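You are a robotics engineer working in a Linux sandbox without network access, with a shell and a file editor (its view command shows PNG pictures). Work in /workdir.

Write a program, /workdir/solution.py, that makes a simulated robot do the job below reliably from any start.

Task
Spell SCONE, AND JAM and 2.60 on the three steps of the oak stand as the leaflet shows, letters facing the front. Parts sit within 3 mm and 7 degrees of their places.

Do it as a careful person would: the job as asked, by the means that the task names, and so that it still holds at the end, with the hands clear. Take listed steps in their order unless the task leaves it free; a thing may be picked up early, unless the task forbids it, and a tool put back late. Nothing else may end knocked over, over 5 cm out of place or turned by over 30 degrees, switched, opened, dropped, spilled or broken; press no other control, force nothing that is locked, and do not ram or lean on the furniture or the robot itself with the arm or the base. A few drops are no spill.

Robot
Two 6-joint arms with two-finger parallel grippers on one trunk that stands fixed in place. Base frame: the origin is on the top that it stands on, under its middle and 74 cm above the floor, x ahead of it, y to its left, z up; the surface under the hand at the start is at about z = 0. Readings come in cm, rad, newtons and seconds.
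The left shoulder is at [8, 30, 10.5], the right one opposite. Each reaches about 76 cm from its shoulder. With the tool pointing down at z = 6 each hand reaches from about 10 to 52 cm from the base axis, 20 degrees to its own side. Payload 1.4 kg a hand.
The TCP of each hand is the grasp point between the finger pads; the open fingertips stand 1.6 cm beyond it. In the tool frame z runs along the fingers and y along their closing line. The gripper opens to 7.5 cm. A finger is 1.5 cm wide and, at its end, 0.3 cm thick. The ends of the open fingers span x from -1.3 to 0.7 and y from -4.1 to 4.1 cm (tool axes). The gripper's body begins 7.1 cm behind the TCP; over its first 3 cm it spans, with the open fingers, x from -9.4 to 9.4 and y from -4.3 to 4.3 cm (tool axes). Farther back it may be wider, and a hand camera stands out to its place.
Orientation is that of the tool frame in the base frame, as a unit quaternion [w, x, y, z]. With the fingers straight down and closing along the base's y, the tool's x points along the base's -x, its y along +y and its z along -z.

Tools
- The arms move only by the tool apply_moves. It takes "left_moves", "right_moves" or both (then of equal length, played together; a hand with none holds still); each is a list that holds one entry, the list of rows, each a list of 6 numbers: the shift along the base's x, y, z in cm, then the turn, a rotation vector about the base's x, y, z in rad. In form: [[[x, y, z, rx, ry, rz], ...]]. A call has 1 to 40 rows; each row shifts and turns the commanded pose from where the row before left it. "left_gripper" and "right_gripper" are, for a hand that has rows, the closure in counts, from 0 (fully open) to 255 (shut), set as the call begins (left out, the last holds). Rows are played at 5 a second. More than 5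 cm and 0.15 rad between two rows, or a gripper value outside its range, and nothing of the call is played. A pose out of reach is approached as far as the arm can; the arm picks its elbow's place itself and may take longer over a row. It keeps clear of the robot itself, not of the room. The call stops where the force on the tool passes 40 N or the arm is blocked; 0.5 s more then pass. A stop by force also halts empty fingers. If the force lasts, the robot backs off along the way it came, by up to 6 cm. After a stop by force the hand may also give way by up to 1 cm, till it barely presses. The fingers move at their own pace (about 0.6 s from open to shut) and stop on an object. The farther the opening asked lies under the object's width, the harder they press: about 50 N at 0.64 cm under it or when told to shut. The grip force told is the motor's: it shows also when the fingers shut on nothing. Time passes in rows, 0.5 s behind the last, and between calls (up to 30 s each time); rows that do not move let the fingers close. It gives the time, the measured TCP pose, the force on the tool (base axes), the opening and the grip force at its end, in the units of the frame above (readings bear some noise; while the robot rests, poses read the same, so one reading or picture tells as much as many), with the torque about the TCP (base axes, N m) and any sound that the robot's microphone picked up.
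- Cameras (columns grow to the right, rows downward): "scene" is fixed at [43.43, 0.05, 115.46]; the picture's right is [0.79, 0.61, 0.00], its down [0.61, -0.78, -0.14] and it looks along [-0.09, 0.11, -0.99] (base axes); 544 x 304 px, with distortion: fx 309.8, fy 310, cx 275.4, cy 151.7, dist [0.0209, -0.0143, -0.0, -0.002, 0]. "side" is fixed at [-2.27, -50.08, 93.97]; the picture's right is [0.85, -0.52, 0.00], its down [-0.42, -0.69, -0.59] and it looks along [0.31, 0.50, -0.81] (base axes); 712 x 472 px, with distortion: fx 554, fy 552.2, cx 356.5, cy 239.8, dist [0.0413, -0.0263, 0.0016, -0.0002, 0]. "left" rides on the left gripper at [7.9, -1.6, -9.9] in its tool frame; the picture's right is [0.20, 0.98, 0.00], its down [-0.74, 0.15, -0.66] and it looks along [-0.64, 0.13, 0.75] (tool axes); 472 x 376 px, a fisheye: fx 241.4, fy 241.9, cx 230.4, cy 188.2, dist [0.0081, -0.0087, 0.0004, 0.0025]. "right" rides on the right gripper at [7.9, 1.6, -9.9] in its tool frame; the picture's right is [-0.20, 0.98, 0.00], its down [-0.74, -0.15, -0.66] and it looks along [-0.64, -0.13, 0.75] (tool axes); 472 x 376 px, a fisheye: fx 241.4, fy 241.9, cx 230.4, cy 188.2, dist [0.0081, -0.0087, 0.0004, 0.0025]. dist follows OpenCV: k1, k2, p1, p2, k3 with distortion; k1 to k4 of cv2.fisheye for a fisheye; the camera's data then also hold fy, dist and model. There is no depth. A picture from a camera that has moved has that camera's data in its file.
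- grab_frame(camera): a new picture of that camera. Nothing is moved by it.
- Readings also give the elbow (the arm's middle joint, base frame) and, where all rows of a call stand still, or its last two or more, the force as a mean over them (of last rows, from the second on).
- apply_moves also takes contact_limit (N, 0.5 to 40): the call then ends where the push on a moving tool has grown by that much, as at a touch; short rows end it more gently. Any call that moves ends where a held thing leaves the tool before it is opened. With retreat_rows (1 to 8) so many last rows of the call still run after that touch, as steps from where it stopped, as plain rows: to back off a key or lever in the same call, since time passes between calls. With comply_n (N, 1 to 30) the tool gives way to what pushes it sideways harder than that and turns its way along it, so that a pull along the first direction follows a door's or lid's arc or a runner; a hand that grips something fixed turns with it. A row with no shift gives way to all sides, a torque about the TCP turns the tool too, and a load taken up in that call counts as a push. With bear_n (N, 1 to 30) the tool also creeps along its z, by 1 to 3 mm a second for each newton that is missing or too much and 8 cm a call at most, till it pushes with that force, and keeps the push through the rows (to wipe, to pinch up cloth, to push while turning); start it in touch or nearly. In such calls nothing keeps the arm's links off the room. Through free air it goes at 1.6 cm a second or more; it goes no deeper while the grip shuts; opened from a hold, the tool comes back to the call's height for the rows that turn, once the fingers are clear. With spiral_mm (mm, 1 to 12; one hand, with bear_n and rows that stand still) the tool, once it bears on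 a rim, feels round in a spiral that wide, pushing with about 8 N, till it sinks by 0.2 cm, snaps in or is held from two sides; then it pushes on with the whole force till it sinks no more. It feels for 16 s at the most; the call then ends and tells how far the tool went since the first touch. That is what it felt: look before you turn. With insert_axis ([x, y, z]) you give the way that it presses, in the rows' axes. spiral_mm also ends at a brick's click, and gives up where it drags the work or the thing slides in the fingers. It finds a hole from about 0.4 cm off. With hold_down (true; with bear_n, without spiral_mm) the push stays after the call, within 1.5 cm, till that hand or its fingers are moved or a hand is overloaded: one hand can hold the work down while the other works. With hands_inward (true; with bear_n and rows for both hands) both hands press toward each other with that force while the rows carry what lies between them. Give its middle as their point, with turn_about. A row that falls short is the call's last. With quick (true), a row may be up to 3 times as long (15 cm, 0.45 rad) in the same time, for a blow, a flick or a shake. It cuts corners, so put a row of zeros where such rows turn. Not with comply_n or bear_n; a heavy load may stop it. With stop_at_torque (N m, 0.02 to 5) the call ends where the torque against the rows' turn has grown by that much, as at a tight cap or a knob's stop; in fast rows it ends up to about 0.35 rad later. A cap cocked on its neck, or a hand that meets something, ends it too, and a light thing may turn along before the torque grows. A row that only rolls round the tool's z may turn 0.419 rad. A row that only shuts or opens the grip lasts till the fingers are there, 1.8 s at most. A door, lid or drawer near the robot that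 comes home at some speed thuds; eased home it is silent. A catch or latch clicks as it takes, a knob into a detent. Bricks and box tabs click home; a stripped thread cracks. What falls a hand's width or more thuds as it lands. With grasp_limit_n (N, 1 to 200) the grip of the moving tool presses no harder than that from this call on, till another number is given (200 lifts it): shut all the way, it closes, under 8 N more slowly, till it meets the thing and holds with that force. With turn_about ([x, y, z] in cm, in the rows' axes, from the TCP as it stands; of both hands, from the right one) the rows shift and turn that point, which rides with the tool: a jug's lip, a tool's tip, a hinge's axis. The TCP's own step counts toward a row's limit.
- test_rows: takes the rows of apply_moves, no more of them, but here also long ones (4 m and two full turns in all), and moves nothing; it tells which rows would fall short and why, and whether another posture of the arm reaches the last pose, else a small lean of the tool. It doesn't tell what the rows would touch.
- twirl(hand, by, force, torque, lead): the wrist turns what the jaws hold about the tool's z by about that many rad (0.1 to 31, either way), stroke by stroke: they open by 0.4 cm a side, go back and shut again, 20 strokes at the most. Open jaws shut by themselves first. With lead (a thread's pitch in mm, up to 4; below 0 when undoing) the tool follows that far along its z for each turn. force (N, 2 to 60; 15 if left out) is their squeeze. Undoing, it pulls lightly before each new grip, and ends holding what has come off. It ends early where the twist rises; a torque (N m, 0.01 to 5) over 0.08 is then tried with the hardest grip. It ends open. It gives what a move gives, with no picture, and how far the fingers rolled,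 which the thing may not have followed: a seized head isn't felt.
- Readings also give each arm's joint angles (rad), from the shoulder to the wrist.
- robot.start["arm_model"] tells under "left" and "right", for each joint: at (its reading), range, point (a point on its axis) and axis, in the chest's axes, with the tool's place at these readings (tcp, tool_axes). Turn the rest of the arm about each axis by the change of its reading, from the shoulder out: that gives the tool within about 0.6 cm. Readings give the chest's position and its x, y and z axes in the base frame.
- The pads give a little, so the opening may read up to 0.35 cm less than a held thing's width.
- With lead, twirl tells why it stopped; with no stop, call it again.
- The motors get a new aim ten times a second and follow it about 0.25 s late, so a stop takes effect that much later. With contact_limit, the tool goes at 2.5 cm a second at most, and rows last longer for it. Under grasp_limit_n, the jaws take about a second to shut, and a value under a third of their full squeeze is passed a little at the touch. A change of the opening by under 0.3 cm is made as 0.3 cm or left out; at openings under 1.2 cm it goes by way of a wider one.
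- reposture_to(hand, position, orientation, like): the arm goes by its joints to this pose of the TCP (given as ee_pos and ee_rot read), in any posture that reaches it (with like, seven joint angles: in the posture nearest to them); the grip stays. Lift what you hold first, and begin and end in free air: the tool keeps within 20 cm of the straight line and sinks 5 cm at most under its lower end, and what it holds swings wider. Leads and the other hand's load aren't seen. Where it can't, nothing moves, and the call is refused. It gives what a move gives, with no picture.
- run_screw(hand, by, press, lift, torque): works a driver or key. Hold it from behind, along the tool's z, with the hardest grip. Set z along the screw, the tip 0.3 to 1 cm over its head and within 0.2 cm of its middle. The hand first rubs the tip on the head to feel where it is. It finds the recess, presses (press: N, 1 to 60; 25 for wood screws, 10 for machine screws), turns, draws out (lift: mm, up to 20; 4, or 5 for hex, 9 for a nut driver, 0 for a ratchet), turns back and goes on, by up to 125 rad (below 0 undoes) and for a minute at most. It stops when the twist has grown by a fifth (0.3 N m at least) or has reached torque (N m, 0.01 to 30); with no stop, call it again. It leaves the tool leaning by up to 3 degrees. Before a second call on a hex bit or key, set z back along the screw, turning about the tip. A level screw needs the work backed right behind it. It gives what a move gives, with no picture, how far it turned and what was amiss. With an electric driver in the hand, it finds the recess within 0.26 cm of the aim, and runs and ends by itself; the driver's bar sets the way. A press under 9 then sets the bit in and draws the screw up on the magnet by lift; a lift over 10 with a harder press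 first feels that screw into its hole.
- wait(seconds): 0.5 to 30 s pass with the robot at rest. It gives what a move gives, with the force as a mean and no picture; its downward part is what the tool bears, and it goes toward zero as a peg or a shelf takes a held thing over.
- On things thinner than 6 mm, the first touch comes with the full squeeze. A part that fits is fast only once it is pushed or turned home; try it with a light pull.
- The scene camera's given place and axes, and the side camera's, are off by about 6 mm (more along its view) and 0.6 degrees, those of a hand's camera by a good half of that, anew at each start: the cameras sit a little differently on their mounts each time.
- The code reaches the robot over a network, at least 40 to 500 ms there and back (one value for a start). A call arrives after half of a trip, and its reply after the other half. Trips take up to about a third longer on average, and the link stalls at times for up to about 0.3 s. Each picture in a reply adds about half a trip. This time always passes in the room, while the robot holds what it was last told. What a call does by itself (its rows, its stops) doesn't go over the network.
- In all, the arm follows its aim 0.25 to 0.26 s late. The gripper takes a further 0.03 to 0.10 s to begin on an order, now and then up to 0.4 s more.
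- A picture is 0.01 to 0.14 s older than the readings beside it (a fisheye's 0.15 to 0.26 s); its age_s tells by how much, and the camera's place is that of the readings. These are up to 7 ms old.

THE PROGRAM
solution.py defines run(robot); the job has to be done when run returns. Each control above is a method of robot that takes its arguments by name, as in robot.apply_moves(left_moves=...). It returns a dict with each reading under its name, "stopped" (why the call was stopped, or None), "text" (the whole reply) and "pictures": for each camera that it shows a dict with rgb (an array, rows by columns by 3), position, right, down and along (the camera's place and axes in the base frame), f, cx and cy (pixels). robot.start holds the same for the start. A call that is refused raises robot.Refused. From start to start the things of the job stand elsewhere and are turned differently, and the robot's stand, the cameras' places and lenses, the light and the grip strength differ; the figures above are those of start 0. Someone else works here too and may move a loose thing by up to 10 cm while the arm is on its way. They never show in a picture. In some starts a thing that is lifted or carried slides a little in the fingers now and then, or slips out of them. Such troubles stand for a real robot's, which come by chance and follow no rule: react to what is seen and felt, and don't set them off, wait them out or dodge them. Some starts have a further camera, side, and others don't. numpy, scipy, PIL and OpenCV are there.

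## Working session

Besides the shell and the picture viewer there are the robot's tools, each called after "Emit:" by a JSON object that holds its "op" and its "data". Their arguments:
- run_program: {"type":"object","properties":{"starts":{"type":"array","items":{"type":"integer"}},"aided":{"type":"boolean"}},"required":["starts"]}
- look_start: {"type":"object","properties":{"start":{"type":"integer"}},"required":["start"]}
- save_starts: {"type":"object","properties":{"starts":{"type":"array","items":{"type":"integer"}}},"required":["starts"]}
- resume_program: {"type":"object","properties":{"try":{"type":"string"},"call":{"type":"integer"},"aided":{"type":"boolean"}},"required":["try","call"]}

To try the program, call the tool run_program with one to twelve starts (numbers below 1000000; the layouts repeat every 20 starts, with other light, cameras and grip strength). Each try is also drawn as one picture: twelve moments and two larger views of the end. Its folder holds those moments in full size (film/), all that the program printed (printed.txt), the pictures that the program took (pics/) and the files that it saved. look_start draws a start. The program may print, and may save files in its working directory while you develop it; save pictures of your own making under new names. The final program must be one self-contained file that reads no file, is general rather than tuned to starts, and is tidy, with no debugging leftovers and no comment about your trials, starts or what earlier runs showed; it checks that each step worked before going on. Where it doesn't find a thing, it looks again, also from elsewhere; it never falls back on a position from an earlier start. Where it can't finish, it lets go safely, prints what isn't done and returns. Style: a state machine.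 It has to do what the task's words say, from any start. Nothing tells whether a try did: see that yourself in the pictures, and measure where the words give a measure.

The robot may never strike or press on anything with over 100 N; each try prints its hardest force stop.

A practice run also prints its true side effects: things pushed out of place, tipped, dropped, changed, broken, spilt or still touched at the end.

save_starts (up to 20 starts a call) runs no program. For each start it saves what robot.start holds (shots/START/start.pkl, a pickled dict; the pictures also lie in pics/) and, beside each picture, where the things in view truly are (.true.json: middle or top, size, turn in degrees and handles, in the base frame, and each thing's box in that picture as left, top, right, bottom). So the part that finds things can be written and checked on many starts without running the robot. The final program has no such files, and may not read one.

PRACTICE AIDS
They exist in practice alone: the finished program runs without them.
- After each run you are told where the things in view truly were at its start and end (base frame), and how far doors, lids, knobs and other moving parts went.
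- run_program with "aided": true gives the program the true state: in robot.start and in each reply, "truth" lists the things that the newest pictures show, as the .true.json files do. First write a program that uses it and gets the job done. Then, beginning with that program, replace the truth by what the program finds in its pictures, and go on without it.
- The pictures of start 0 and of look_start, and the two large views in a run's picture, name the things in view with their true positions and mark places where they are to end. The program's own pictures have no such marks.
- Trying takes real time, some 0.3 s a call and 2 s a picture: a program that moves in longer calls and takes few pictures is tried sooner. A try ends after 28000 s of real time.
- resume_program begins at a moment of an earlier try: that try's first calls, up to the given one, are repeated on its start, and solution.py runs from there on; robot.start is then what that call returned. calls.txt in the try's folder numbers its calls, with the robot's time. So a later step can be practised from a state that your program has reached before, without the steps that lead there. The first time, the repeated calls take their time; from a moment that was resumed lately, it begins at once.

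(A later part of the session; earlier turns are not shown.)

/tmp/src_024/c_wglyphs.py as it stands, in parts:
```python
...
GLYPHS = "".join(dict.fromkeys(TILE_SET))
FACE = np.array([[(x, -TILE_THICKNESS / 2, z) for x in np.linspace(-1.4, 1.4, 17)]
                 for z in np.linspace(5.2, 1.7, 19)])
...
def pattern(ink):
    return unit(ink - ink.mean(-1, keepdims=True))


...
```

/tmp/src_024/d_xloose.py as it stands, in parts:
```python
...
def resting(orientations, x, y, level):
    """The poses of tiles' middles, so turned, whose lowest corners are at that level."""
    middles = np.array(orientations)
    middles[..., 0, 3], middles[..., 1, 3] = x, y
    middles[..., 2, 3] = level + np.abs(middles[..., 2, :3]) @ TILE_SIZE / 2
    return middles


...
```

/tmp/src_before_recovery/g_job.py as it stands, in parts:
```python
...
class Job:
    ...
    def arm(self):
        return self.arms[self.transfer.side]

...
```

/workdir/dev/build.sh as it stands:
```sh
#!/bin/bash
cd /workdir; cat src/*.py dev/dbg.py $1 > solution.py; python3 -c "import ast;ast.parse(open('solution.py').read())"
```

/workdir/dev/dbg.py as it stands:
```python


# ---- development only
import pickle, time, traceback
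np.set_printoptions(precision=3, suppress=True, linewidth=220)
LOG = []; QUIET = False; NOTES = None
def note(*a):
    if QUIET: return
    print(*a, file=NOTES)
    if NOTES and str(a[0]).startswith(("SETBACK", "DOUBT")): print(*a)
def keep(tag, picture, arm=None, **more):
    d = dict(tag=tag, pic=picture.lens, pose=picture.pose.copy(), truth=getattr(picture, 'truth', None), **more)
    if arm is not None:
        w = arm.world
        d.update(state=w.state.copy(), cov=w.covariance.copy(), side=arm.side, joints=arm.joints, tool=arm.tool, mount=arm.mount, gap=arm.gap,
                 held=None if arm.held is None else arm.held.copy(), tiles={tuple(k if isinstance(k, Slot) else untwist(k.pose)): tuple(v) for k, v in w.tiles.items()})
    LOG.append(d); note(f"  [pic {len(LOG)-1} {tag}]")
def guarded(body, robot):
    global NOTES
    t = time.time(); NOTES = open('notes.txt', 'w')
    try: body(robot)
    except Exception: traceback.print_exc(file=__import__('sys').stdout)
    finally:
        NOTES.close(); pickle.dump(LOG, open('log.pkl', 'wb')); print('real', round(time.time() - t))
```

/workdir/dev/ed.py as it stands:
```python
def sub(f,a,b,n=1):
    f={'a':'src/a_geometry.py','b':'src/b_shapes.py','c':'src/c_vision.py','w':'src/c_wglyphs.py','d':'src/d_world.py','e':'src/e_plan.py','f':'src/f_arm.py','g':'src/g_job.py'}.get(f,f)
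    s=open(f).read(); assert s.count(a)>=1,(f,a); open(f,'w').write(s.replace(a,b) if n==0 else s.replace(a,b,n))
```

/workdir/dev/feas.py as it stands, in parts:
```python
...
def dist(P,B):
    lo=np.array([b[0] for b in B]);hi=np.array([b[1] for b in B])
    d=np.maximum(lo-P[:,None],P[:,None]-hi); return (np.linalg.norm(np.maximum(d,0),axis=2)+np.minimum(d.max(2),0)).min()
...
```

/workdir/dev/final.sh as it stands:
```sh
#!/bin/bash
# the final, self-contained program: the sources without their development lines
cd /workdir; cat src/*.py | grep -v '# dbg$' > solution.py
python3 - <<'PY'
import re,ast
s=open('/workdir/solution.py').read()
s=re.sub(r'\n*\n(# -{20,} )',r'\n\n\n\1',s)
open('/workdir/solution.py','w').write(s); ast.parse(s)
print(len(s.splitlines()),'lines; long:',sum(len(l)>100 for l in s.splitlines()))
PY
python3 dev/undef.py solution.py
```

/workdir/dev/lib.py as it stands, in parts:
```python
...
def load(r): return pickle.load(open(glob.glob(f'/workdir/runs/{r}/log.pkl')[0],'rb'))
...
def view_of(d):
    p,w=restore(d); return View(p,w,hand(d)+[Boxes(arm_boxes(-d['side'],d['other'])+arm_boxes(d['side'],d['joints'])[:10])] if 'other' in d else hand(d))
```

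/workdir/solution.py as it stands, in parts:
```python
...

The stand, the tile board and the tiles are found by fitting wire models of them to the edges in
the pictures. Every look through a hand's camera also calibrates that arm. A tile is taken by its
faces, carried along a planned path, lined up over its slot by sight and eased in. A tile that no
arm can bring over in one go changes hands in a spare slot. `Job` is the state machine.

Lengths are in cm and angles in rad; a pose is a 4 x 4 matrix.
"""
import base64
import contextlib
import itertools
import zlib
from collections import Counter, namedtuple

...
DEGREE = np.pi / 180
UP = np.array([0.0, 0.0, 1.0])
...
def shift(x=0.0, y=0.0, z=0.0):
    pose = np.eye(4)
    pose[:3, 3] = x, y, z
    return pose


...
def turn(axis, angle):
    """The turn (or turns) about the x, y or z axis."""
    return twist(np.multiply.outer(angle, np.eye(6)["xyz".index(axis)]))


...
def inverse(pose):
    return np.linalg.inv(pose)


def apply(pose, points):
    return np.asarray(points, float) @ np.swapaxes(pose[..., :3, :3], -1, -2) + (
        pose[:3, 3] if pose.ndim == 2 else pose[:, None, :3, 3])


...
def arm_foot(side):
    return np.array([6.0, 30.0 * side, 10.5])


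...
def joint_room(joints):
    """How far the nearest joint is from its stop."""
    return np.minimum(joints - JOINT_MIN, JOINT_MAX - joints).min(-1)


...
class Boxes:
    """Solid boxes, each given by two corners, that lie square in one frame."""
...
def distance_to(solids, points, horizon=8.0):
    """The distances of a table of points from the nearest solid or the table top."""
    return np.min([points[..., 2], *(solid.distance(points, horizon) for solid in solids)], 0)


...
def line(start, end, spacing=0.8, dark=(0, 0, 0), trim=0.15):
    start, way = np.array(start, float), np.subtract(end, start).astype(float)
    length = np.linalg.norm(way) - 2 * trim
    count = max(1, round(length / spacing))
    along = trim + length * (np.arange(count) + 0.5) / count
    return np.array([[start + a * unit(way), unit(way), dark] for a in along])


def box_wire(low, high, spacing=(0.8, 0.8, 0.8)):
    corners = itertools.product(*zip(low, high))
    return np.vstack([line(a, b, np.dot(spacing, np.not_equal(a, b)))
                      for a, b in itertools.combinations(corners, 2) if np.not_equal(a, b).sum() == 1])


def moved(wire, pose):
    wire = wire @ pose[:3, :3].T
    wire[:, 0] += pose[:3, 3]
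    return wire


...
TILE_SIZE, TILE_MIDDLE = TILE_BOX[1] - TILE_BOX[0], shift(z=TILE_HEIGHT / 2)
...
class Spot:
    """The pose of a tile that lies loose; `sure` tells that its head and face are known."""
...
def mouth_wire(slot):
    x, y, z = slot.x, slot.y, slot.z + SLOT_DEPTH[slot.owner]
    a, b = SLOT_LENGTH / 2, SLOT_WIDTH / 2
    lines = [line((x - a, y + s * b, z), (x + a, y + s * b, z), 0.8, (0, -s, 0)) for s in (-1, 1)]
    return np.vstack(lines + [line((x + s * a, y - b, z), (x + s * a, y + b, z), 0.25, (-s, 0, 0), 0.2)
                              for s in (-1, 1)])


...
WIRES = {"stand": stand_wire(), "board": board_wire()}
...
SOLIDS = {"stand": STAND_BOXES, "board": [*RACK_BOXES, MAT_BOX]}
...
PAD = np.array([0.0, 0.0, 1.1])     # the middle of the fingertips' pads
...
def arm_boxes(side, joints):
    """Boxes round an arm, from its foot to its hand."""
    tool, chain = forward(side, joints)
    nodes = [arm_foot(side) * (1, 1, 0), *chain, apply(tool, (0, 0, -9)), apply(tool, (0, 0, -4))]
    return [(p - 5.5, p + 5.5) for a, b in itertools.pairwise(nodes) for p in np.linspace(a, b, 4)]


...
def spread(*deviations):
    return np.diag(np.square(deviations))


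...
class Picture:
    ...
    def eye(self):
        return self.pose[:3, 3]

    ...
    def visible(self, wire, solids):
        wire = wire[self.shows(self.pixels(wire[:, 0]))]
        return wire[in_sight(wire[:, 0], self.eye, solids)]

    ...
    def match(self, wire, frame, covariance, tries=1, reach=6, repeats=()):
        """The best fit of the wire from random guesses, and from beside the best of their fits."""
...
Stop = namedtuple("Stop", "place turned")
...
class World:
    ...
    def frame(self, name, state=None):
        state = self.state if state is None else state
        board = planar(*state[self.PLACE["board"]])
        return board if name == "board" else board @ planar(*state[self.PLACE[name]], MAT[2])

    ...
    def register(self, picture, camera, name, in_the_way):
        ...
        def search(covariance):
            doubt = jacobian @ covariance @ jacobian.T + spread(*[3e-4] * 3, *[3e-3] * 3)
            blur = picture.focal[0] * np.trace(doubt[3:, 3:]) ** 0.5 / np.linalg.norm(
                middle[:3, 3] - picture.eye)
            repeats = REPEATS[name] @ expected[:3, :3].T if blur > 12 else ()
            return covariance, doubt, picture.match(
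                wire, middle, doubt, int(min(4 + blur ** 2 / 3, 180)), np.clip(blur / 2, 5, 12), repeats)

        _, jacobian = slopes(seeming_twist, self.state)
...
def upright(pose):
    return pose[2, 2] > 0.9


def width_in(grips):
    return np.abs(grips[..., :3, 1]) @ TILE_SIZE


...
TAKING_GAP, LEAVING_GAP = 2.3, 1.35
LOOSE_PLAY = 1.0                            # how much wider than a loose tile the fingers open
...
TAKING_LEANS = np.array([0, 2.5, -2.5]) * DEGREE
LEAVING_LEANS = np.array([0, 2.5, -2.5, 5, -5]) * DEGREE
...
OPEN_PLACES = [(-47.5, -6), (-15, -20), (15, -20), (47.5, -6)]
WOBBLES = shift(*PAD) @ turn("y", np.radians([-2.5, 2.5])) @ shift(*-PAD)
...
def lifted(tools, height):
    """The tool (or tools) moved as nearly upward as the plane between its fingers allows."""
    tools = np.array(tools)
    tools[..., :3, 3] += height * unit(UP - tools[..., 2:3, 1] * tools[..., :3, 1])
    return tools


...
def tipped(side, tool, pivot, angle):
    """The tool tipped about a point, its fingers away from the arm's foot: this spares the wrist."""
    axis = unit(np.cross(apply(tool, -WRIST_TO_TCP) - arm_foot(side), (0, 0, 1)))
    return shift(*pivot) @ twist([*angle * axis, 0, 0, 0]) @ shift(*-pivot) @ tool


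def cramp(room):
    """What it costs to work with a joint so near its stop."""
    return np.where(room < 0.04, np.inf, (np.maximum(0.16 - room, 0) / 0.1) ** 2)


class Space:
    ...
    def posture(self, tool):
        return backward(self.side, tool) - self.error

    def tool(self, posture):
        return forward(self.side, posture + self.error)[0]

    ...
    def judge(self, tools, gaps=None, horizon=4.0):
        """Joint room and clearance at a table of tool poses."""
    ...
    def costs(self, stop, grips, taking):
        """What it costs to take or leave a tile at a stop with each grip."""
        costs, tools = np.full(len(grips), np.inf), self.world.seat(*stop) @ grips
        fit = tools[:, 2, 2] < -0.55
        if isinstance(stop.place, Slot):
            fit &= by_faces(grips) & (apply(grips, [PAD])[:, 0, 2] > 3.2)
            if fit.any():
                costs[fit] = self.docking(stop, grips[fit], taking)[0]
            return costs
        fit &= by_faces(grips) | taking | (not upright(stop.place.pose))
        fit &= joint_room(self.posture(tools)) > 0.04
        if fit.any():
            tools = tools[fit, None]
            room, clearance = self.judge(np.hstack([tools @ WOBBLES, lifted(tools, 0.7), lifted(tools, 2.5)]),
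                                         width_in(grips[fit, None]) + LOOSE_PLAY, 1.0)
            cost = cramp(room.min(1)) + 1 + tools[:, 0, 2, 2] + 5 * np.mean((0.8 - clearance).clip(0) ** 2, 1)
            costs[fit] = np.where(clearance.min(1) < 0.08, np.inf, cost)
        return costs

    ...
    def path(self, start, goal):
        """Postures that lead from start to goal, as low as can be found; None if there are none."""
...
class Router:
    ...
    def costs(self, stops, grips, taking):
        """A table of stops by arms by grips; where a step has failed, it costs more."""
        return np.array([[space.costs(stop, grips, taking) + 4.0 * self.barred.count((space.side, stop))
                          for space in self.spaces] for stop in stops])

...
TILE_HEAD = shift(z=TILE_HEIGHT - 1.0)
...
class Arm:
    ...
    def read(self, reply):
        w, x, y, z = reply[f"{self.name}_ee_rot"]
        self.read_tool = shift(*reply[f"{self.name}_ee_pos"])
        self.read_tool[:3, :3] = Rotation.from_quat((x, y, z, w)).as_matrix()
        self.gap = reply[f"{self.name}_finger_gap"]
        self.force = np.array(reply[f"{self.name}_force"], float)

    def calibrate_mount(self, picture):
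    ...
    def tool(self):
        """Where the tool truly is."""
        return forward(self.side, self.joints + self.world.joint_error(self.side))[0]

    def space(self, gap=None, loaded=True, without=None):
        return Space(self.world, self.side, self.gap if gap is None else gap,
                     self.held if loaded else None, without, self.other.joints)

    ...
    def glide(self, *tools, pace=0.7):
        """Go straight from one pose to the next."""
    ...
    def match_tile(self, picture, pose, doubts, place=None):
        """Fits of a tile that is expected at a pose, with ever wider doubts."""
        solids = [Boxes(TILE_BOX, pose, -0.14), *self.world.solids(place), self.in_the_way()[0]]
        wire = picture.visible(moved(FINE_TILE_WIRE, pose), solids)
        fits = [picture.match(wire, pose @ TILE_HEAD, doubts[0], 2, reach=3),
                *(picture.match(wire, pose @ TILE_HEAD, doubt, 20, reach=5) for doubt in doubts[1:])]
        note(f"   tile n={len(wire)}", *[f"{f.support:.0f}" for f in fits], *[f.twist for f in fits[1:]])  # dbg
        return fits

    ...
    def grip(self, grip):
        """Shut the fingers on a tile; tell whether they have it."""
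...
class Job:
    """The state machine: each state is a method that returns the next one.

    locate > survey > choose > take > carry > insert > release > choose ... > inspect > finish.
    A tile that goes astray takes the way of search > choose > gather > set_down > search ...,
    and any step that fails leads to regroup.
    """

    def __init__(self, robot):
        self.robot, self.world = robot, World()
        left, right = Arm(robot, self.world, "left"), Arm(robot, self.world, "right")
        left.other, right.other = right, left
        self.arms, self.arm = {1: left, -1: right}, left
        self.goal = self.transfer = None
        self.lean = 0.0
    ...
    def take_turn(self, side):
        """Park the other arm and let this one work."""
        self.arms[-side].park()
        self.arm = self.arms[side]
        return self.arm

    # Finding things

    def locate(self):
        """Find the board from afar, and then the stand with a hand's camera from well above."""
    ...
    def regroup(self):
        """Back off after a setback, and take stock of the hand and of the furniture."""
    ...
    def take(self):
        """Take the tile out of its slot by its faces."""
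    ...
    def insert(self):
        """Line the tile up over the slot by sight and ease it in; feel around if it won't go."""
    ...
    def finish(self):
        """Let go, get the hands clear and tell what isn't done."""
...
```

```bash
cd /workdir; cat src/c_vision.py; cut -c1-130 src/c_wglyphs.py
```

```text
# --------------------------------------------------------------------------------------- vision

EDGE_NOISE = 0.6    # px
NUDGES = 1e-4 * np.vstack([np.zeros(6), np.eye(6)])


def spread(*deviations):
    return np.diag(np.square(deviations))


class Fit(namedtuple("Fit", "twist noise support count")):
    """The twist that lays a wire on a picture's edges, and how many samples then lie on one."""

    @property
    def share(self):
        return self.support / (self.count + 10)

    def beats(self, other, margin=1):
        return self.share > 0.3 and self.support > 1.15 * other.support + margin


class Picture:
    def __init__(self, data):
        self.lens = data
        self.fisheye = data.get("model") == "fisheye"
        self.focal = np.array([data["f"], data.get("fy", data["f"])])
        self.centre = np.array([data["cx"], data["cy"]])
        self.dist = np.r_[data.get("dist", []), np.zeros(5)]
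        self.pose = shift(*data["position"])
        axes = np.stack([data["right"], data["down"], data["along"]], 1)
        self.pose[:3, :3] = Rotation.from_matrix(axes).as_matrix()
        self.placed = False     # whether its pose has been checked against what it shows
        self.image = cv2.GaussianBlur(np.asarray(data["rgb"], np.float32), (0, 0), 0.6)

    @property
    def eye(self):
        return self.pose[:3, 3]

    def pixels(self, points):
        x, y, z = np.moveaxis(apply(inverse(self.pose), points), -1, 0)
        k = self.dist
        if self.fisheye:
            r = np.hypot(x, y) + 1e-12
            angle = np.arctan2(r, z)
            scale = angle / r * np.polyval([k[3], k[2], k[1], k[0], 1], np.minimum(angle, 1.5) ** 2)
            u, v = x * scale, y * scale
        else:
            x, y = x / np.maximum(z, 1e-3), y / np.maximum(z, 1e-3)
            r2 = np.minimum(x * x + y * y, 2.0)
            scale = np.polyval([k[4], k[1], k[0], 1], r2)
            u = x * scale + 2 * k[2] * x * y + k[3] * (r2 + 2 * x * x)
            v = y * scale + 2 * k[3] * x * y + k[2] * (r2 + 2 * y * y)
        return np.stack([u, v], -1) * self.focal + self.centre

    def rays(self):
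        """The direction of each of a fisheye's pixels, row by row."""
        flat = (np.indices(self.image.shape[:2])[::-1].reshape(2, -1).T - self.centre) / self.focal
        angles = np.linspace(0, 1.5, 200)
        angle = np.interp(np.hypot(*flat.T), angles * np.polyval([*self.dist[3::-1], 1], angles ** 2),
                          angles)
        return np.c_[np.sin(angle)[:, None] * unit(flat), np.cos(angle)] @ self.pose[:3, :3].T

    def shows(self, pixels):
        size = np.array(self.image.shape[1::-1])
        inside = ((pixels > 3) & (pixels < size - 4)).all(-1)
        if self.fisheye:
            inside &= np.linalg.norm((pixels - self.centre) / self.focal, axis=-1) < 1.0
        return inside

    def sample(self, pixels, layer=None):
        """The image (or a layer of its size) at a table of pixels."""
        pixels = np.clip(pixels, -1e4, 1e4).astype(np.float32)
        return cv2.remap(self.image if layer is None else layer, pixels[..., 0], pixels[..., 1],
                         cv2.INTER_CUBIC, borderMode=cv2.BORDER_REPLICATE)

    def visible(self, wire, solids):
        wire = wire[self.shows(self.pixels(wire[:, 0]))]
        return wire[in_sight(wire[:, 0], self.eye, solids)]

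    def find_edges(self, wire, reach):
        """For each sample: its pixel, its normal, the way to the best edge and that edge's weight."""
        at = self.pixels(wire[:, 0])
        along = unit(self.pixels(wire[:, 0] + 0.02 * wire[:, 1]) - at)
        normal = along[:, ::-1] * (-1, 1)
        dark = np.sign(((self.pixels(wire[:, 0] + 0.02 * wire[:, 2]) - at) * normal).sum(1))
        dark = (dark * wire[:, 2].any(1))[:, None]
        ways = np.arange(-reach - 1, reach + 1.01, 0.5)
        across = at[:, None] + ways[:, None] * normal[:, None]
        profile = sum(self.sample(across + s * along[:, None]) for s in (-1.5, 0, 1.5)) / 3
        change = profile[:, 2:] - profile[:, :-2]
        slope = np.where(dark, -dark * change.sum(2) / 3 ** 0.5, np.linalg.norm(change, axis=2))
        before, here, after = slope[:, :-2], slope[:, 1:-1], slope[:, 2:]
        ways = ways[2:-2]
        contrast = here / (profile[:, 2:-2].mean(2) + 40) * ((here >= before) & (here > after))
        merit = np.minimum(contrast, 0.25) * np.exp(-(ways / reach) ** 2)
        best = np.arange(len(at)), merit.argmax(1)
        bend = np.minimum(before[best] - 2 * here[best] + after[best], -1e-6)
        way = ways[best[1]] + np.clip(0.25 * (before[best] - after[best]) / bend, -0.5, 0.5)
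        return at, normal, way, np.clip((contrast[best] - 0.04) / 0.12, 0, 1) * self.shows(at)

    def fit(self, wire, frame, covariance, reaches, start):
        """Move a wire onto the edges by a twist in `frame` that has the given prior covariance."""
        local, x, prior = moved(wire, inverse(frame)), np.array(start, float), inverse(covariance)
        for reach in reaches:
            _, normal, way, weight = self.find_edges(moved(local, frame @ twist(x)), reach)
            across = (self.pixels(apply(frame @ twist(x + NUDGES), local[:, 0])) * normal).sum(2)
            jacobian, step = (across[1:] - across[0]).T / NUDGES.max(), np.zeros(6)
            for _ in range(4):
                trust = weight / (1 + ((way - jacobian @ step) / (0.3 * reach)) ** 2) ** 1.5
                pull = jacobian.T * trust / EDGE_NOISE ** 2
                step = np.linalg.solve(pull @ jacobian + prior, pull @ way - prior @ x)
            x += step
        support = weight @ np.exp(-0.5 * ((way - jacobian @ step) / 0.7) ** 2)
        noise = inverse(pull @ jacobian + 1e-3 * np.eye(6))
        return Fit(x, noise, support - 0.25 * x @ prior @ x, len(wire))

    def match(self, wire, frame, covariance, tries=1, reach=6, repeats=()):
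        """The best fit of the wire from random guesses, and from beside the best of their fits."""
        if len(wire) < 8:
            return Fit(np.zeros(6), np.eye(6), 0.0, len(wire))
        sparse, fits = wire[::1 + len(wire) // 450], []
        narrowing = np.round(np.geomspace(reach, 2, 5) * 2) / 2

        def attempt(guess):
            fits.append(self.fit(sparse, frame, covariance, narrowing, guess))
            fits.sort(key=lambda fit: -fit.support)

        attempt(np.zeros(6))
        for guess in RANDOM.multivariate_normal(np.zeros(6), covariance, tries - 1):
            roaming = len(fits) < 3 + tries / 4
            attempt(guess if roaming else fits[RANDOM.integers(3)].twist + 0.45 * guess)
        for way in repeats:
            attempt(fits[0].twist + np.r_[0, 0, 0, way])
        # Rivals that fit almost as well add to the doubt.
        ways = np.array([fit.twist - fits[0].twist for fit in fits])
        odds = np.exp([(fit.support - fits[0].support) / (1 + len(sparse) / 70) for fit in fits])
        best = self.fit(wire, frame, covariance, (2, 1.5, 1.5), fits[0].twist)
        return best._replace(noise=best.noise + ways.T * odds @ ways / odds.sum())

    def colour_layer(self, name):
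        """From -1 to 1: how much each pixel looks like the oak stand or like the green board."""
        red, green, blue = np.moveaxis(cv2.GaussianBlur(self.image, (0, 0), 0.8) + 4, -1, 0)
        table = self.pixels(list(itertools.product(range(0, 70, 3), range(-54, 55, 3), [0])))
        bright = green / np.percentile(self.sample(table[None], green)[0, self.shows(table)], 80)
        dark = np.clip((0.8 - bright) / 0.08, -1, 1)
        redness = (red - green) / (red + green)
        if name == "stand":
            return np.minimum(np.clip((redness - 0.035) / 0.03, -1, 1), dark)
        wooden = np.minimum(-dark, np.clip((0.87 - blue / green) / 0.05, -1, 1))
        return np.clip(-redness / 0.025, 0, 1) * (dark > 0) - np.maximum(wooden, 0)


def colour_probes(name):
    """Points that have a thing's colour and points that don't, in its own frame."""
    half = np.array([STAND_HALF, STAND_BACK]) if name == "stand" else MAT[:2]
    grid = np.array(list(itertools.product(np.linspace(-1, 1, 13), np.linspace(-1, 1, 7))))
    inner, outer = grid * (half - 1.2), grid[np.abs(grid).max(1) == 1] * (half + 2.0)
    off = np.c_[outer, np.zeros(len(outer))]
    if name == "stand":
        on = np.c_[inner, [max(z for front, z in STEPS if front < y) for y in inner[:, 1]]]
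        on = np.vstack([on] + [[(x, y, z) for x in np.linspace(-13, 13, 7)] for y, z in
                               [(STEPS[3][0], 13), (STAND_BACK, 4), (STAND_BACK, 11),
                                (STAND_BACK, 18)]])
    else:
        on = [(s * x, y, MAT[2]) for s in (-1, 1) for x in (17.5, 22, 27, 32, 37, 40.7)
              for y in (-13, -8.5, -4.2, 0, 4.2, 8.5, 13) if abs(x - 29) > 9 or y % 8.5]
        off = np.vstack([off, [(x + d, y, RACK_TOP) for x, y in RACKS
                               for d in (-8.7, -3.1, 3.1, 8.7)]])
    return np.vstack([on, off]), np.r_[np.full(len(on), 1 / len(on)),
                                       np.full(len(off), -0.7 / len(off))]


def colour_guesses(picture, name, count):
    """The poses on the table that best match a thing's colours."""
    points, weights = colour_probes(name)
    places = np.array(list(itertools.product(np.arange(15, 56, 1.2), np.arange(-27, 28, 1.2),
                                             [FOOT_HEIGHT[name]])))
    yaws = np.arange(-180, 180, 7.5) if name == "stand" else np.arange(-126, -53, 2.5)
    layer, guesses = picture.colour_layer(name), []
    for yaw in yaws * DEGREE:
        middle = planar(35, 0, yaw, FOOT_HEIGHT[name])
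        seen = in_sight(apply(middle, points), picture.eye, [Boxes(SOLIDS[name], middle)])
        pixels = picture.pixels(places[:, None] + apply(turn("z", yaw), points[seen]))
        scores = (picture.sample(pixels, layer) * picture.shows(pixels)) @ weights[seen]
        x, y, z = places[scores.argmax()]
        guesses.append((scores.max(), planar(x, y, yaw, z)))
    return [pose for _, pose in sorted(guesses, key=lambda guess: -guess[0])[:count]]


def locate(picture, name, in_the_way):
    """The pose of the stand or the board, wherever it is, and the share of its edges found."""
    tilt, reach = (0.025, 9) if picture.fisheye else (0.006, 4)
    doubt = spread(tilt, tilt, 0.05, 1.2, 1.2, 50 * tilt)

    def refine(poses, tries):
        found = []
        for pose in poses:
            wire = picture.visible(moved(WIRES[name], pose), [Boxes(SOLIDS[name], pose), *in_the_way])
            fit = picture.match(wire, pose, doubt, tries, reach)
            pose = pose @ twist(fit.twist)
            found.append((planar(*pose[:2, 3], heading(pose), FOOT_HEIGHT[name]),
                          fit.support / (fit.count + 60)))
        return sorted(found, key=lambda result: -result[1])

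    guesses = colour_guesses(picture, name, 10 if name == "stand" else 4)
    guesses += [pose @ turn("z", np.pi) for pose in guesses[:3] if name == "stand"]
    best = refine([pose for pose, _ in refine(guesses, 4)[:3]], 8)[0]
    rivals = refine([best[0] @ shift(*way) for way in REPEATS[name]], 4)
    return max(best, *refine([best[0], rivals[0][0]], 4), key=lambda result: result[1])


def find_furniture(picture, in_the_way):
    """The poses of the board and the stand in a picture; None for one that isn't made out."""
    stand, stand_share = locate(picture, "stand", in_the_way)
    board, board_share = locate(picture, "board", [Boxes(STAND_BOXES, stand), *in_the_way])
    note("coarse", stand_share, board_share)  # dbg
    return board if board_share > 0.4 else None, stand if stand_share > 0.48 else None


# --------------------------------------------------------------------------------------- glyphs

TILE_SET = "AACDEJMNNORST02456"
GLYPHS = "".join(dict.fromkeys(TILE_SET))
FACE = np.array([[(x, -TILE_THICKNESS / 2, z) for x in np.linspace(-1.4, 1.4, 17)]
                 for z in np.linspace(5.2, 1.7, 19)])
# The tiles' typeface: for each glyph, how much ink (0 to 7) there is at the points of FACE.
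TYPEFACE = np.frombuffer(zlib.decompress(base64.b64decode("""
eNrNWMmW4yAMtDb4/z8ebYBEJ+np13MYH+KkgrEpVFLJz/P6IML2G2QIVADHHG0IzTmoXTHn5HqFAXUS0inaJDQHjzKJTiEk
k6Hc1ABZ14BNodMO1CE2Clh/DAUJ9IgpBhOPyQh+2BQIaJMEQP4fcl6DyCL6DUlPituhZNg/ekrADlhfXxMIxMyFRNBnGOM8
uq1e/MEWwMaFLmBRZKsHJ+UCxjVCH6QDbRMuYKxLOqCTYruEY2cgKPQH24CSzEi5GCfN9kDX5zsVrLKMIU76k8Qrj+icP8n8
Od6EoB1QHt0PoRqCzIVT29vY0ANwwA2AbwEcm7d/BeiDTQ9lCLEIaSRPMnpSCzJmRqViJL5a3lxh8HG4wyD1E4WPBaGG4QH0
FnaXBtwjvkbM8y3QdAB2lyH4HrCtox22TyPrI5DhZGefwyJkHUqqiV82RZQR0zh0WTp1R8ufhBwsdn5VAPg/APJiRG4lZNZZ
QEaJZeUKmIwNWDLFFoSRLzUKT8RppkwCI/yCxU9CxsyCi2G9ReQJPa/KIUsUrZTIBkzpEawbsGtwlEsM8NMGNGGdmsMWg2TL
KcAUtgISGTZqh/5dAKNDBZJlSs/s5WYlQ6saloEiOzq9DjBEPfG6qaVEv2tlQ4ta1uqiHCKwpUf0sqIf8eVdFEY51hF754f4
EuTI1p5I71qELTegQzqgeeoCfG0tW+iKC2BsjQoI+mW1nMgF+HbtKmaADQlAgyaydgKwANupE5QKJIMZgxSnGoihZ/hckaFa
Gs+FWO2H7+aRlzy7Esajc4QW1kRvAP0W4G+BdkmUaFdueq2syGl7nPHtgzwZWkERLrUXWzn5i4qsF6j0C73uacbgmn+YdooJ
8lwVxeXI/jwASGVdt5nKHBYrUq1Tug0qeVBVV62kTae7VUcoY8UMgWu8XBMuJ0v0k1JGp9qFDebg7Gt8rqiDp9TgTdyHigxW
gUq5BU9DxSjjdI97EnukFrmM4kPHCEUChVNOocX1Mt9CN9IMe5jnjZiOLIw2ZWqIFyv7OWj7wme7mrVTYR2XL8woRO6uxll8
E4ZvhIzM3dVYupmzuBpl2H629Y6dgA7w3AD8EoAfACcdTqwB48Cq1v5xgOTFFbILsmnbGayFeLcnbyyNZVC6erFRWrzstJqQ
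scnUlf2U2rAB+CHADcB7BL6eA0u6SDkHiZ6DON1i7062MZQ7CnF76071WwpROxy+m9liWW2jzStw0bWOL/EQKa7IB0X6Wr01
uI0w1l1J1bYBNLr2saZK8AkGl1t4Z+q5w9b+QNQOd9a2RD1cYG6kPfIwROyA9euu4DxCzCcSET5U5KenQhPUGHK9VOjNxrgA
mhcwrv7GMvrV8AjWDsa2AesI64g8N66qP71nmnPVuWhES9Y2/ZElT4uoI0FzNItCY97uYuZm4GlYxIfh8dZkLyB4vWOI03tf
COwNzdlOylxIJez82SvAWBtrBXpWQ2MEob/aaWWekpLSimtfTrOkVHesJcfq4p4W3NFUFT2EkEeVum6Vc5TpMRo809E6vHhm
gxesMosw1eyYwdhW9KWgtFzo/rXlQu8DpNZbNGJ728XnmtAonnt6dKhdrU7J3n4drfPMNwClrLmnm9C6vWIN4i4lH/hzlBYv
OinKt2wQ3topTFMDqfYhp422dzeSLd5600X56gb+AOC8KnA=
""")), np.uint8).reshape(len(GLYPHS), -1)


def face_of(pose):
    """Some points just before a tile's face."""
    return apply(pose, FACE[::9, ::8].reshape(-1, 3) - (0, 0.1, 0))


def pattern(ink):
    return unit(ink - ink.mean(-1, keepdims=True))


def glyph_scores(picture, pose, solids):
    """How well each glyph matches the face of a tile at this pose; None if it can't be seen."""
    probes = apply(pose, FACE[::3, ::4].reshape(-1, 3))
    pixels = picture.pixels(probes)
    facing = unit(picture.eye - probes.mean(0)) @ -pose[:3, 1]
    if facing < 0.25 or not (picture.shows(pixels) & in_sight(probes, picture.eye, solids)).all():
        return None
    offsets = np.array(list(itertools.product(np.linspace(-0.15, 0.15, 5), [0], (-0.2, 0, 0.2))))
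    faces = picture.pixels(apply(pose, FACE.reshape(-1, 3) + offsets[:, None]))
    return (pattern(-picture.sample(faces).mean(2)) @ pattern(TYPEFACE.astype(float)).T).max(0)
```

```bash
cd /workdir; dev/final.sh; awk 'length>100{print FILENAME":"FNR": "length": "$0}' src/*.py | grep -v '# dbg$' | cut -c1-170
```

```text
2174 lines; long: 32
undefined set()
unused ['force', 'lens']
attrs? {'_replace'}
src/b_shapes.py:15: 101:         """The distances of a table of points from the boxes (below zero inside), up to a horizon."""
src/b_shapes.py:66: 103:                       for a, b in itertools.combinations(corners, 2) if np.not_equal(a, b).sum() == 1])
src/b_shapes.py:137: 103:     return np.vstack(lines + [line((x + s * a, y - b, z), (x + s * a, y + b, z), 0.25, (-s, 0, 0), 0.2)
src/b_shapes.py:226: 101: LEAFLET_BOX, LEAFLET_ON_BOARD = [(-62, 0, -12), (8, 25, 42)], shift(y=16.0) @ turn("x", -25 * DEGREE)
src/c_vision.py:59: 102:         angle = np.interp(np.hypot(*flat.T), angles * np.polyval([*self.dist[3::-1], 1], angles ** 2),
src/c_vision.py:81: 102:         """For each sample: its pixel, its normal, the way to the best edge and that edge's weight."""
src/c_vision.py:198: 102:             wire = picture.visible(moved(WIRES[name], pose), [Boxes(SOLIDS[name], pose), *in_the_way])
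src/d_world.py:75: 101:         """What the arms keep clear of: the known things, and the room that unknown ones may take."""
src/d_world.py:81: 109:         grid = apply(self.frame("board"), list(itertools.product(range(-54, 55, 3), range(-33, 25, 3), [0])))
src/d_world.py:119: 105:                 wire, middle, doubt, int(min(4 + blur ** 2 / 3, 180)), np.clip(blur / 2, 5, 12), repeats)
src/d_xloose.py:21: 101: RESTING = np.array([np.eye(4), *turn("y", np.radians([90, -90])), *turn("x", np.radians([90, -90]))])
src/d_xloose.py:100: 105:         distance, pixels = np.linalg.norm(points - self.picture.eye, axis=1), self.picture.pixels(points)
src/e_plan.py:29: 103:             grips.append(TILE_MIDDLE @ shift(*anchor) @ shift(y=through * spare) @ pads @ shift(*-PAD))
src/e_plan.py:84: 101:     """The tool tipped about a point, its fingers away from the arm's foot: this spares the wrist."""
src/e_plan.py:121: 104:         skin, foot = apply(tool, self.skin + np.multiply.outer(gaps, self.opening)), arm_foot(self.side)
src/e_plan.py:138: 101:         """What it costs to work at a slot with each grip (inf: can't be done), and the best lean."""
src/e_plan.py:139: 106:         leans, gap, least = (TAKING_LEANS, TAKING_GAP, 0.3) if taking else (LEAVING_LEANS, LEAVING_GAP, 0)
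src/e_plan.py:160: 110:             room, clearance = self.judge(np.hstack([tools @ WOBBLES, lifted(tools, 0.7), lifted(tools, 2.5)]),
src/e_plan.py:162: 110:             cost = cramp(room.min(1)) + 1 + tools[:, 0, 2, 2] + 5 * np.mean((0.8 - clearance).clip(0) ** 2, 1)
src/e_plan.py:196: 106:         cost[(room.min(1) < 0.06) | (clearance.min(1) < 0.1) | (np.minimum(above, beside) < 0.2)] = np.inf
src/e_plan.py:312: 106:         self.open_places = np.array(OPEN_PLACES)[distance_to(self.spaces[0].solids, above[None])[0] > 4.2]
src/e_plan.py:316: 106:         return [Stop(Spot(resting(turn("z", yaw) @ orientation, x, y, 0.0) @ inverse(TILE_MIDDLE)), False)
src/e_plan.py:322: 104:         return np.array([[space.costs(stop, grips, taking) + 4.0 * self.barred.count((space.side, stop))
src/e_plan.py:337: 101:         """The best transfer of a tile at this pose to an allowed place; `costs` are by arm and grip.
src/f_arm.py:23: 101: IN_HAND = (spread(0.004, 0.008, 0.005, 0.05, 0.03, 0.05), spread(0.004, 0.01, 0.005, 0.2, 0.03, 0.5),
src/f_arm.py:113: 102:         tools = np.array([tipped(self.side, tool, pivot, tilt) for tilt in np.arange(0, 0.13, 0.005)])
src/f_arm.py:203: 103:         arms = Boxes(arm_boxes(-self.side, self.other.joints) + arm_boxes(self.side, self.joints)[:10])
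src/f_arm.py:211: 101:                 *(picture.match(wire, pose @ TILE_HEAD, doubt, 20, reach=5) for doubt in doubts[1:])]
src/g_job.py:286: 107:             return (isinstance(place, Spot) or not hard) and (source.place.sure or not upright(place.pose))
src/g_job.py:495: 101:         postures = [arm.space().posture(shift(z=-drop) @ arm.tool) for drop in np.arange(0, 25, 0.3)]
src/g_job.py:496: 103:         free = (arm.space().clearance(np.array(postures)) > 0.2) & (joint_room(np.array(postures)) > 0)
src/g_job.py:516: 102:             for view in self.view_of(targets, 22, views[-2:], 0.6 * UP - world.frame("stand")[:3, 1]):
```

```bash
cd /workdir; export OMP_NUM_THREADS=1 OPENBLAS_NUM_THREADS=1
cat > /tmp/tidy1.py <<'EOF'
import sys,re; sys.path.insert(0,'dev')
from lib import *
from ed import sub
old=TYPEFACE.copy(); pickle.dump(old,open('/tmp/typeface.pkl','wb'))
INK=" .:-=+*#"; T=old.reshape(16,19,17)
blocks=[]
for b in range(4):
    blocks.append('\n'.join('|'+'|'.join(''.join(INK[v] for v in T[g,r]) for g in range(4*b,4*b+4))+'|' for r in range(19)))
s=open('src/c_wglyphs.py').read()
a=s.index("# The tiles' typeface"); b=s.index("def face_of")
s=s[:a]+'''# The tiles' typeface: for each of the GLYPHS, how much ink there is at the points of FACE.
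SHADES = " .:-=+*#"
SPECIMEN = """
'''+'\n\n'.join(blocks)+'''
"""
TYPEFACE = np.array([[SHADES.index(shade) for shade in "".join(rows)]
                     for block in SPECIMEN.strip().split("\\n\\n")
                     for rows in zip(*(row.split("|")[1:-1] for row in block.splitlines()))], float)


'''+s[b:]
s=s.replace('pattern(TYPEFACE.astype(float))','pattern(TYPEFACE)')
open('src/c_wglyphs.py','w').write(s)
sub('a','import base64\n',''); sub('a','import zlib\n','')
sub('b','"""The distances of a table of points from the boxes (below zero inside), up to a horizon."""','"""How far a table of points is from the boxes (below zero inside), up to a horizon."""')
sub('b','''    corners = itertools.product(*zip(low, high))
    return np.vstack([line(a, b, np.dot(spacing, np.not_equal(a, b)))
                      for a, b in itertools.combinations(corners, 2) if np.not_equal(a, b).sum() == 1])
''','''    pairs = itertools.combinations(itertools.product(*zip(low, high)), 2)
    return np.vstack([line(a, b, np.dot(spacing, np.not_equal(a, b)))
                      for a, b in pairs if np.not_equal(a, b).sum() == 1])
''')
sub('b','''    lines = [line((x - a, y + s * b, z), (x + a, y + s * b, z), 0.8, (0, -s, 0)) for s in (-1, 1)]
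    return np.vstack(lines + [line((x + s * a, y - b, z), (x + s * a, y + b, z), 0.25, (-s, 0, 0), 0.2)
                              for s in (-1, 1)])
''','''    sides = [line((x - a, y + s * b, z), (x + a, y + s * b, z), 0.8, (0, -s, 0)) for s in (-1, 1)]
    ends = [line((x + s * a, y - b, z), (x + s * a, y + b, z), 0.25, (-s, 0, 0), 0.2)
            for s in (-1, 1)]
    return np.vstack(sides + ends)
''')
sub('b','''LEAFLET_BOX, LEAFLET_ON_BOARD = [(-62, 0, -12), (8, 25, 42)], shift(y=16.0) @ turn("x", -25 * DEGREE)''','''LEAFLET_BOX = [(-62, 0, -12), (8, 25, 42)]
LEAFLET_ON_BOARD = shift(y=16.0) @ turn("x", -25 * DEGREE)''')
sub('c','''        angle = np.interp(np.hypot(*flat.T), angles * np.polyval([*self.dist[3::-1], 1], angles ** 2),
                          angles)
''','''        radii = angles * np.polyval([*self.dist[3::-1], 1], angles ** 2)
        angle = np.interp(np.hypot(*flat.T), radii, angles)
''')
sub('c','''"""For each sample: its pixel, its normal, the way to the best edge and that edge's weight."""''','''"""For each sample: its pixel, its normal, the way to the best edge, that edge's weight."""''')
sub('c','''            wire = picture.visible(moved(WIRES[name], pose), [Boxes(SOLIDS[name], pose), *in_the_way])
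''','''            solids = [Boxes(SOLIDS[name], pose), *in_the_way]
            wire = picture.visible(moved(WIRES[name], pose), solids)
''')
sub('c','        self.lens = data\n','        self.lens = data  # dbg\n')
sub('f','''        self.force = np.array(reply[f"{self.name}_force"], float)\n''','''        self.force = np.array(reply[f"{self.name}_force"], float)  # dbg\n''')
sub('d','''"""What the arms keep clear of: the known things, and the room that unknown ones may take."""''','''"""What the arms keep clear of: the known things, and the room that others may take."""''')
sub('d','''        grid = apply(self.frame("board"), list(itertools.product(range(-54, 55, 3), range(-33, 25, 3), [0])))
''','''        grid = list(itertools.product(range(-54, 55, 3), range(-33, 25, 3), [0]))
        grid = apply(self.frame("board"), grid)
''')
sub('d','''            return covariance, doubt, picture.match(
                wire, middle, doubt, int(min(4 + blur ** 2 / 3, 180)), np.clip(blur / 2, 5, 12), repeats)
''','''            tries, reach = int(min(4 + blur ** 2 / 3, 180)), np.clip(blur / 2, 5, 12)
            return covariance, doubt, picture.match(wire, middle, doubt, tries, reach, repeats)
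''')
X='src/d_xloose.py'
sub(X,'''RESTING = np.array([np.eye(4), *turn("y", np.radians([90, -90])), *turn("x", np.radians([90, -90]))])''','''RESTING = np.vstack([turn("y", np.radians([0, 90, -90])), turn("x", np.radians([90, -90]))])''')
sub(X,'''        distance, pixels = np.linalg.norm(points - self.picture.eye, axis=1), self.picture.pixels(points)
''','''        distance = np.linalg.norm(points - self.picture.eye, axis=1)
        pixels = self.picture.pixels(points)
''')
sub('e','''            grips.append(TILE_MIDDLE @ shift(*anchor) @ shift(y=through * spare) @ pads @ shift(*-PAD))
''','''            place = TILE_MIDDLE @ shift(*anchor) @ shift(y=through * spare)
            grips.append(place @ pads @ shift(*-PAD))
''')
sub('e','''"""The tool tipped about a point, its fingers away from the arm's foot: this spares the wrist."""''','''"""The tool tipped about a point, its fingers away from the arm's foot, to spare the wrist."""''')
sub('e','''        skin, foot = apply(tool, self.skin + np.multiply.outer(gaps, self.opening)), arm_foot(self.side)
''','''        skin = apply(tool, self.skin + np.multiply.outer(gaps, self.opening))
        foot = arm_foot(self.side)
''')
sub('e','''        """What it costs to work at a slot with each grip (inf: can't be done), and the best lean."""
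        leans, gap, least = (TAKING_LEANS, TAKING_GAP, 0.3) if taking else (LEAVING_LEANS, LEAVING_GAP, 0)
''','''        """What it costs to work at a slot with each grip (inf: can't be done); the best leans."""
        leans, gap, least = ((TAKING_LEANS, TAKING_GAP, 0.3) if taking
                             else (LEAVING_LEANS, LEAVING_GAP, 0.0))
''')
sub('e','''            tools = tools[fit, None]
            room, clearance = self.judge(np.hstack([tools @ WOBBLES, lifted(tools, 0.7), lifted(tools, 2.5)]),
                                         width_in(grips[fit, None]) + LOOSE_PLAY, 1.0)
            cost = cramp(room.min(1)) + 1 + tools[:, 0, 2, 2] + 5 * np.mean((0.8 - clearance).clip(0) ** 2, 1)
''','''            tools = tools[fit, None]
            course = np.hstack([tools @ WOBBLES, lifted(tools, 0.7), lifted(tools, 2.5)])
            room, clearance = self.judge(course, width_in(grips[fit, None]) + LOOSE_PLAY, 1.0)
            slant, tightness = 1 + tools[:, 0, 2, 2], np.mean((0.8 - clearance).clip(0) ** 2, 1)
            cost = cramp(room.min(1)) + slant + 5 * tightness
''')
sub('e','''        cost[(room.min(1) < 0.06) | (clearance.min(1) < 0.1) | (np.minimum(above, beside) < 0.2)] = np.inf
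''','''        cost[(room.min(1) < 0.06) | (clearance.min(1) < 0.1)] = np.inf
        cost[np.minimum(above, beside) < 0.2] = np.inf
''')
sub('e','''        self.open_places = np.array(OPEN_PLACES)[distance_to(self.spaces[0].solids, above[None])[0] > 4.2]
''','''        vacant = distance_to(self.spaces[0].solids, above[None])[0] > 4.2
        self.open_places = np.array(OPEN_PLACES)[vacant]
''')
sub('e','''        return [Stop(Spot(resting(turn("z", yaw) @ orientation, x, y, 0.0) @ inverse(TILE_MIDDLE)), False)
                for x, y in self.open_places for yaw in np.arange(12) * np.pi / 6
                for orientation in orientations]
''','''        middles = [resting(turn("z", yaw) @ orientation, x, y, 0.0) for x, y in self.open_places
                   for yaw in np.arange(12) * np.pi / 6 for orientation in orientations]
        return [Stop(Spot(middle @ inverse(TILE_MIDDLE)), False) for middle in middles]
''')
sub('e','''        return np.array([[space.costs(stop, grips, taking) + 4.0 * self.barred.count((space.side, stop))
''','''        return np.array([[space.costs(stop, grips, taking)
                          + 4.0 * self.barred.count((space.side, stop))
''')
sub('e','''"""The best transfer of a tile at this pose to an allowed place; `costs` are by arm and grip.''','''"""The best transfer of a tile so posed to an allowed place; `costs` are by arm and grip.''')
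sub('f','''IN_HAND = (spread(0.004, 0.008, 0.005, 0.05, 0.03, 0.05), spread(0.004, 0.01, 0.005, 0.2, 0.03, 0.5),
''','''IN_HAND = (spread(0.004, 0.008, 0.005, 0.05, 0.03, 0.05),
           spread(0.004, 0.01, 0.005, 0.2, 0.03, 0.5),
''')
sub('f','''        tools = np.array([tipped(self.side, tool, pivot, tilt) for tilt in np.arange(0, 0.13, 0.005)])
''','''        tilts = np.arange(0, 0.13, 0.005)
        tools = np.array([tipped(self.side, tool, pivot, tilt) for tilt in tilts])
''')
sub('f','''        arms = Boxes(arm_boxes(-self.side, self.other.joints) + arm_boxes(self.side, self.joints)[:10])
''','''        own_upper_arm = arm_boxes(self.side, self.joints)[:10]
        arms = Boxes(arm_boxes(-self.side, self.other.joints) + own_upper_arm)
''')
sub('f','''        fits = [picture.match(wire, pose @ TILE_HEAD, doubts[0], 2, reach=3),
                *(picture.match(wire, pose @ TILE_HEAD, doubt, 20, reach=5) for doubt in doubts[1:])]
''','''        head = pose @ TILE_HEAD
        fits = [picture.match(wire, head, doubts[0], 2, reach=3),
                *(picture.match(wire, head, doubt, 20, reach=5) for doubt in doubts[1:])]
''')
sub('g','''            return (isinstance(place, Spot) or not hard) and (source.place.sure or not upright(place.pose))
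''','''            return ((isinstance(place, Spot) or not hard)
                    and (source.place.sure or not upright(place.pose)))
''')
sub('g','''        arm = self.arm
        postures = [arm.space().posture(shift(z=-drop) @ arm.tool) for drop in np.arange(0, 25, 0.3)]
        free = (arm.space().clearance(np.array(postures)) > 0.2) & (joint_room(np.array(postures)) > 0)
        with contextlib.suppress(Setback):
            arm.glide(arm.space().tool(postures[max(free.argmin() - 1, 0)]))
''','''        arm = self.arm
        tools = np.array([shift(z=-drop) @ arm.tool for drop in np.arange(0, 25, 0.3)])
        _, clearance = arm.space().judge(tools)
        with contextlib.suppress(Setback):
            arm.glide(tools[max(np.argmin(clearance > 0.2) - 1, 0)])
''')
sub('g','''            for view in self.view_of(targets, 22, views[-2:], 0.6 * UP - world.frame("stand")[:3, 1]):
''','''            facing = 0.6 * UP - world.frame("stand")[:3, 1]
            for view in self.view_of(targets, 22, views[-2:], facing):
''')
sub('a','''The stand, the tile board and the tiles are found by fitting wire models of them to the edges in
the pictures. Every look through a hand's camera also calibrates that arm. A tile is taken by its
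faces, carried along a planned path, lined up over its slot by sight and eased in. A tile that no
arm can bring over in one go changes hands in a spare slot. `Job` is the state machine.
''','''The stand, the board with its racks and the tiles are found by fitting wire models of them to the
edges in the pictures; every look through a hand's camera also calibrates that arm. A tile is taken
by its faces, carried along a planned path, lined up over its slot by sight and eased in. One that
no arm can bring over in one go changes hands in a spare slot. One that slips out or isn't in its
place is searched for, stood up again and delivered. `Job`, at the end, is the state machine.
''')
sub('g','''    locate > survey > choose > take > carry > insert > release > choose ... > inspect > finish.
    A tile that goes astray takes the way of search > choose > gather > set_down > search ...,
    and any step that fails leads to regroup.
''','''    The plain way:  locate > survey > (choose > take > carry > insert > release) > inspect > finish
    A stray tile:   search > choose > gather > carry or set_down; shove, if no grip gets at it
    A failed step:  regroup > choose, or reroute with a tile in the hand
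    A moved stand:  regroup > locate > realign
''')
EOF
python3 /tmp/tidy1.py; dev/final.sh; python3 - <<'EOF'
import pickle,numpy as np,importlib.util
sp=importlib.util.spec_from_file_location('s','/workdir/solution.py'); m=importlib.util.module_from_spec(sp); sp.loader.exec_module(m)
print((m.TYPEFACE==pickle.load(open('/tmp/typeface.pkl','rb'))).all())
EOF
sed -n 8,32p src/c_wglyphs.py; rm -rf __pycache__
```

```text
2255 lines; long: 0
undefined set()
unused []
attrs? {'_replace'}
True
                 for z in np.linspace(5.2, 1.7, 19)])
# The tiles' typeface: for each of the GLYPHS, how much ink there is at the points of FACE.
SHADES = " .:-=+*#"
SPECIMEN = """
|                 |                 |                 |                 |
|       --:       |     .-===-:     |    ------.      |     -=====-     |
|      .+*+.      |    .=*#**#+:    |   .******+-     |     *##*##+     |
|      :*#*:      |    -*#+-=*#=    |   :*#*==*#+:    |     *##===-     |
|      -##*-      |    =#*: .=#+.   |   :*#+..-*#=    |     *#+.        |
|     .+###=      |   .+#+.  -#*.   |   :*#=  :*#+    |    .*#+         |
|     :+###+.     |   .+#+.  -*+.   |   :*#=  .*#+    |    .*#+         |
|     -*#*#*:     |   .+#+.  .::.   |   :*#=  .*#+    |    .*#+:::      |
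|     -#*=**-     |   .+#+.         |   :*#=  :*#+.   |    .*##**+:     |
|    .+#+-+#=.    |   .+#+.         |   :*#=  :*#+.   |    .*##**+:     |
|    :*#+-+#+:    |   .*#+.  .::    |   :*#=  :*#+.   |    :*#*-::.     |
|   .-*#*+##*:.  .|   .*#+.  -*+:   |   :*#=  :*#+.   |    :*#+.        |
|   .=##***#*-....|   .+#+.  =#*:   |   :*#=  :*#+.   |    :*#+.        |
|   .+#*=-=*#=:...|.  .+#*: .=#*:   |   :*#=..-##=.  .|    :*#+. .. ....|
|...:*#+:.:+#+:...|.  .=##=:-*#+:   |   -##+--+##-. ..| .. :*#*----.....|
|...-*#=:.:=#*-...|....:+##**#*=.   |   -*#*+*##+:....|....-###***+:....|
|.::=++-..:-++-:.:|.....-=+**+=:... | ..-+*****=:.....|....-******+:....|
|::::--:...:--::.:|......:::-::.... |...:------:......|....:---===-:...:|
|::::::::..:::::::|:................|...:...:::.......|:.:::::::::::::::|

|                 |                 |                 |                 |
```

```bash
cd /workdir; dev/build.sh dev/x_pocket.py
```

```text
(no output)
```

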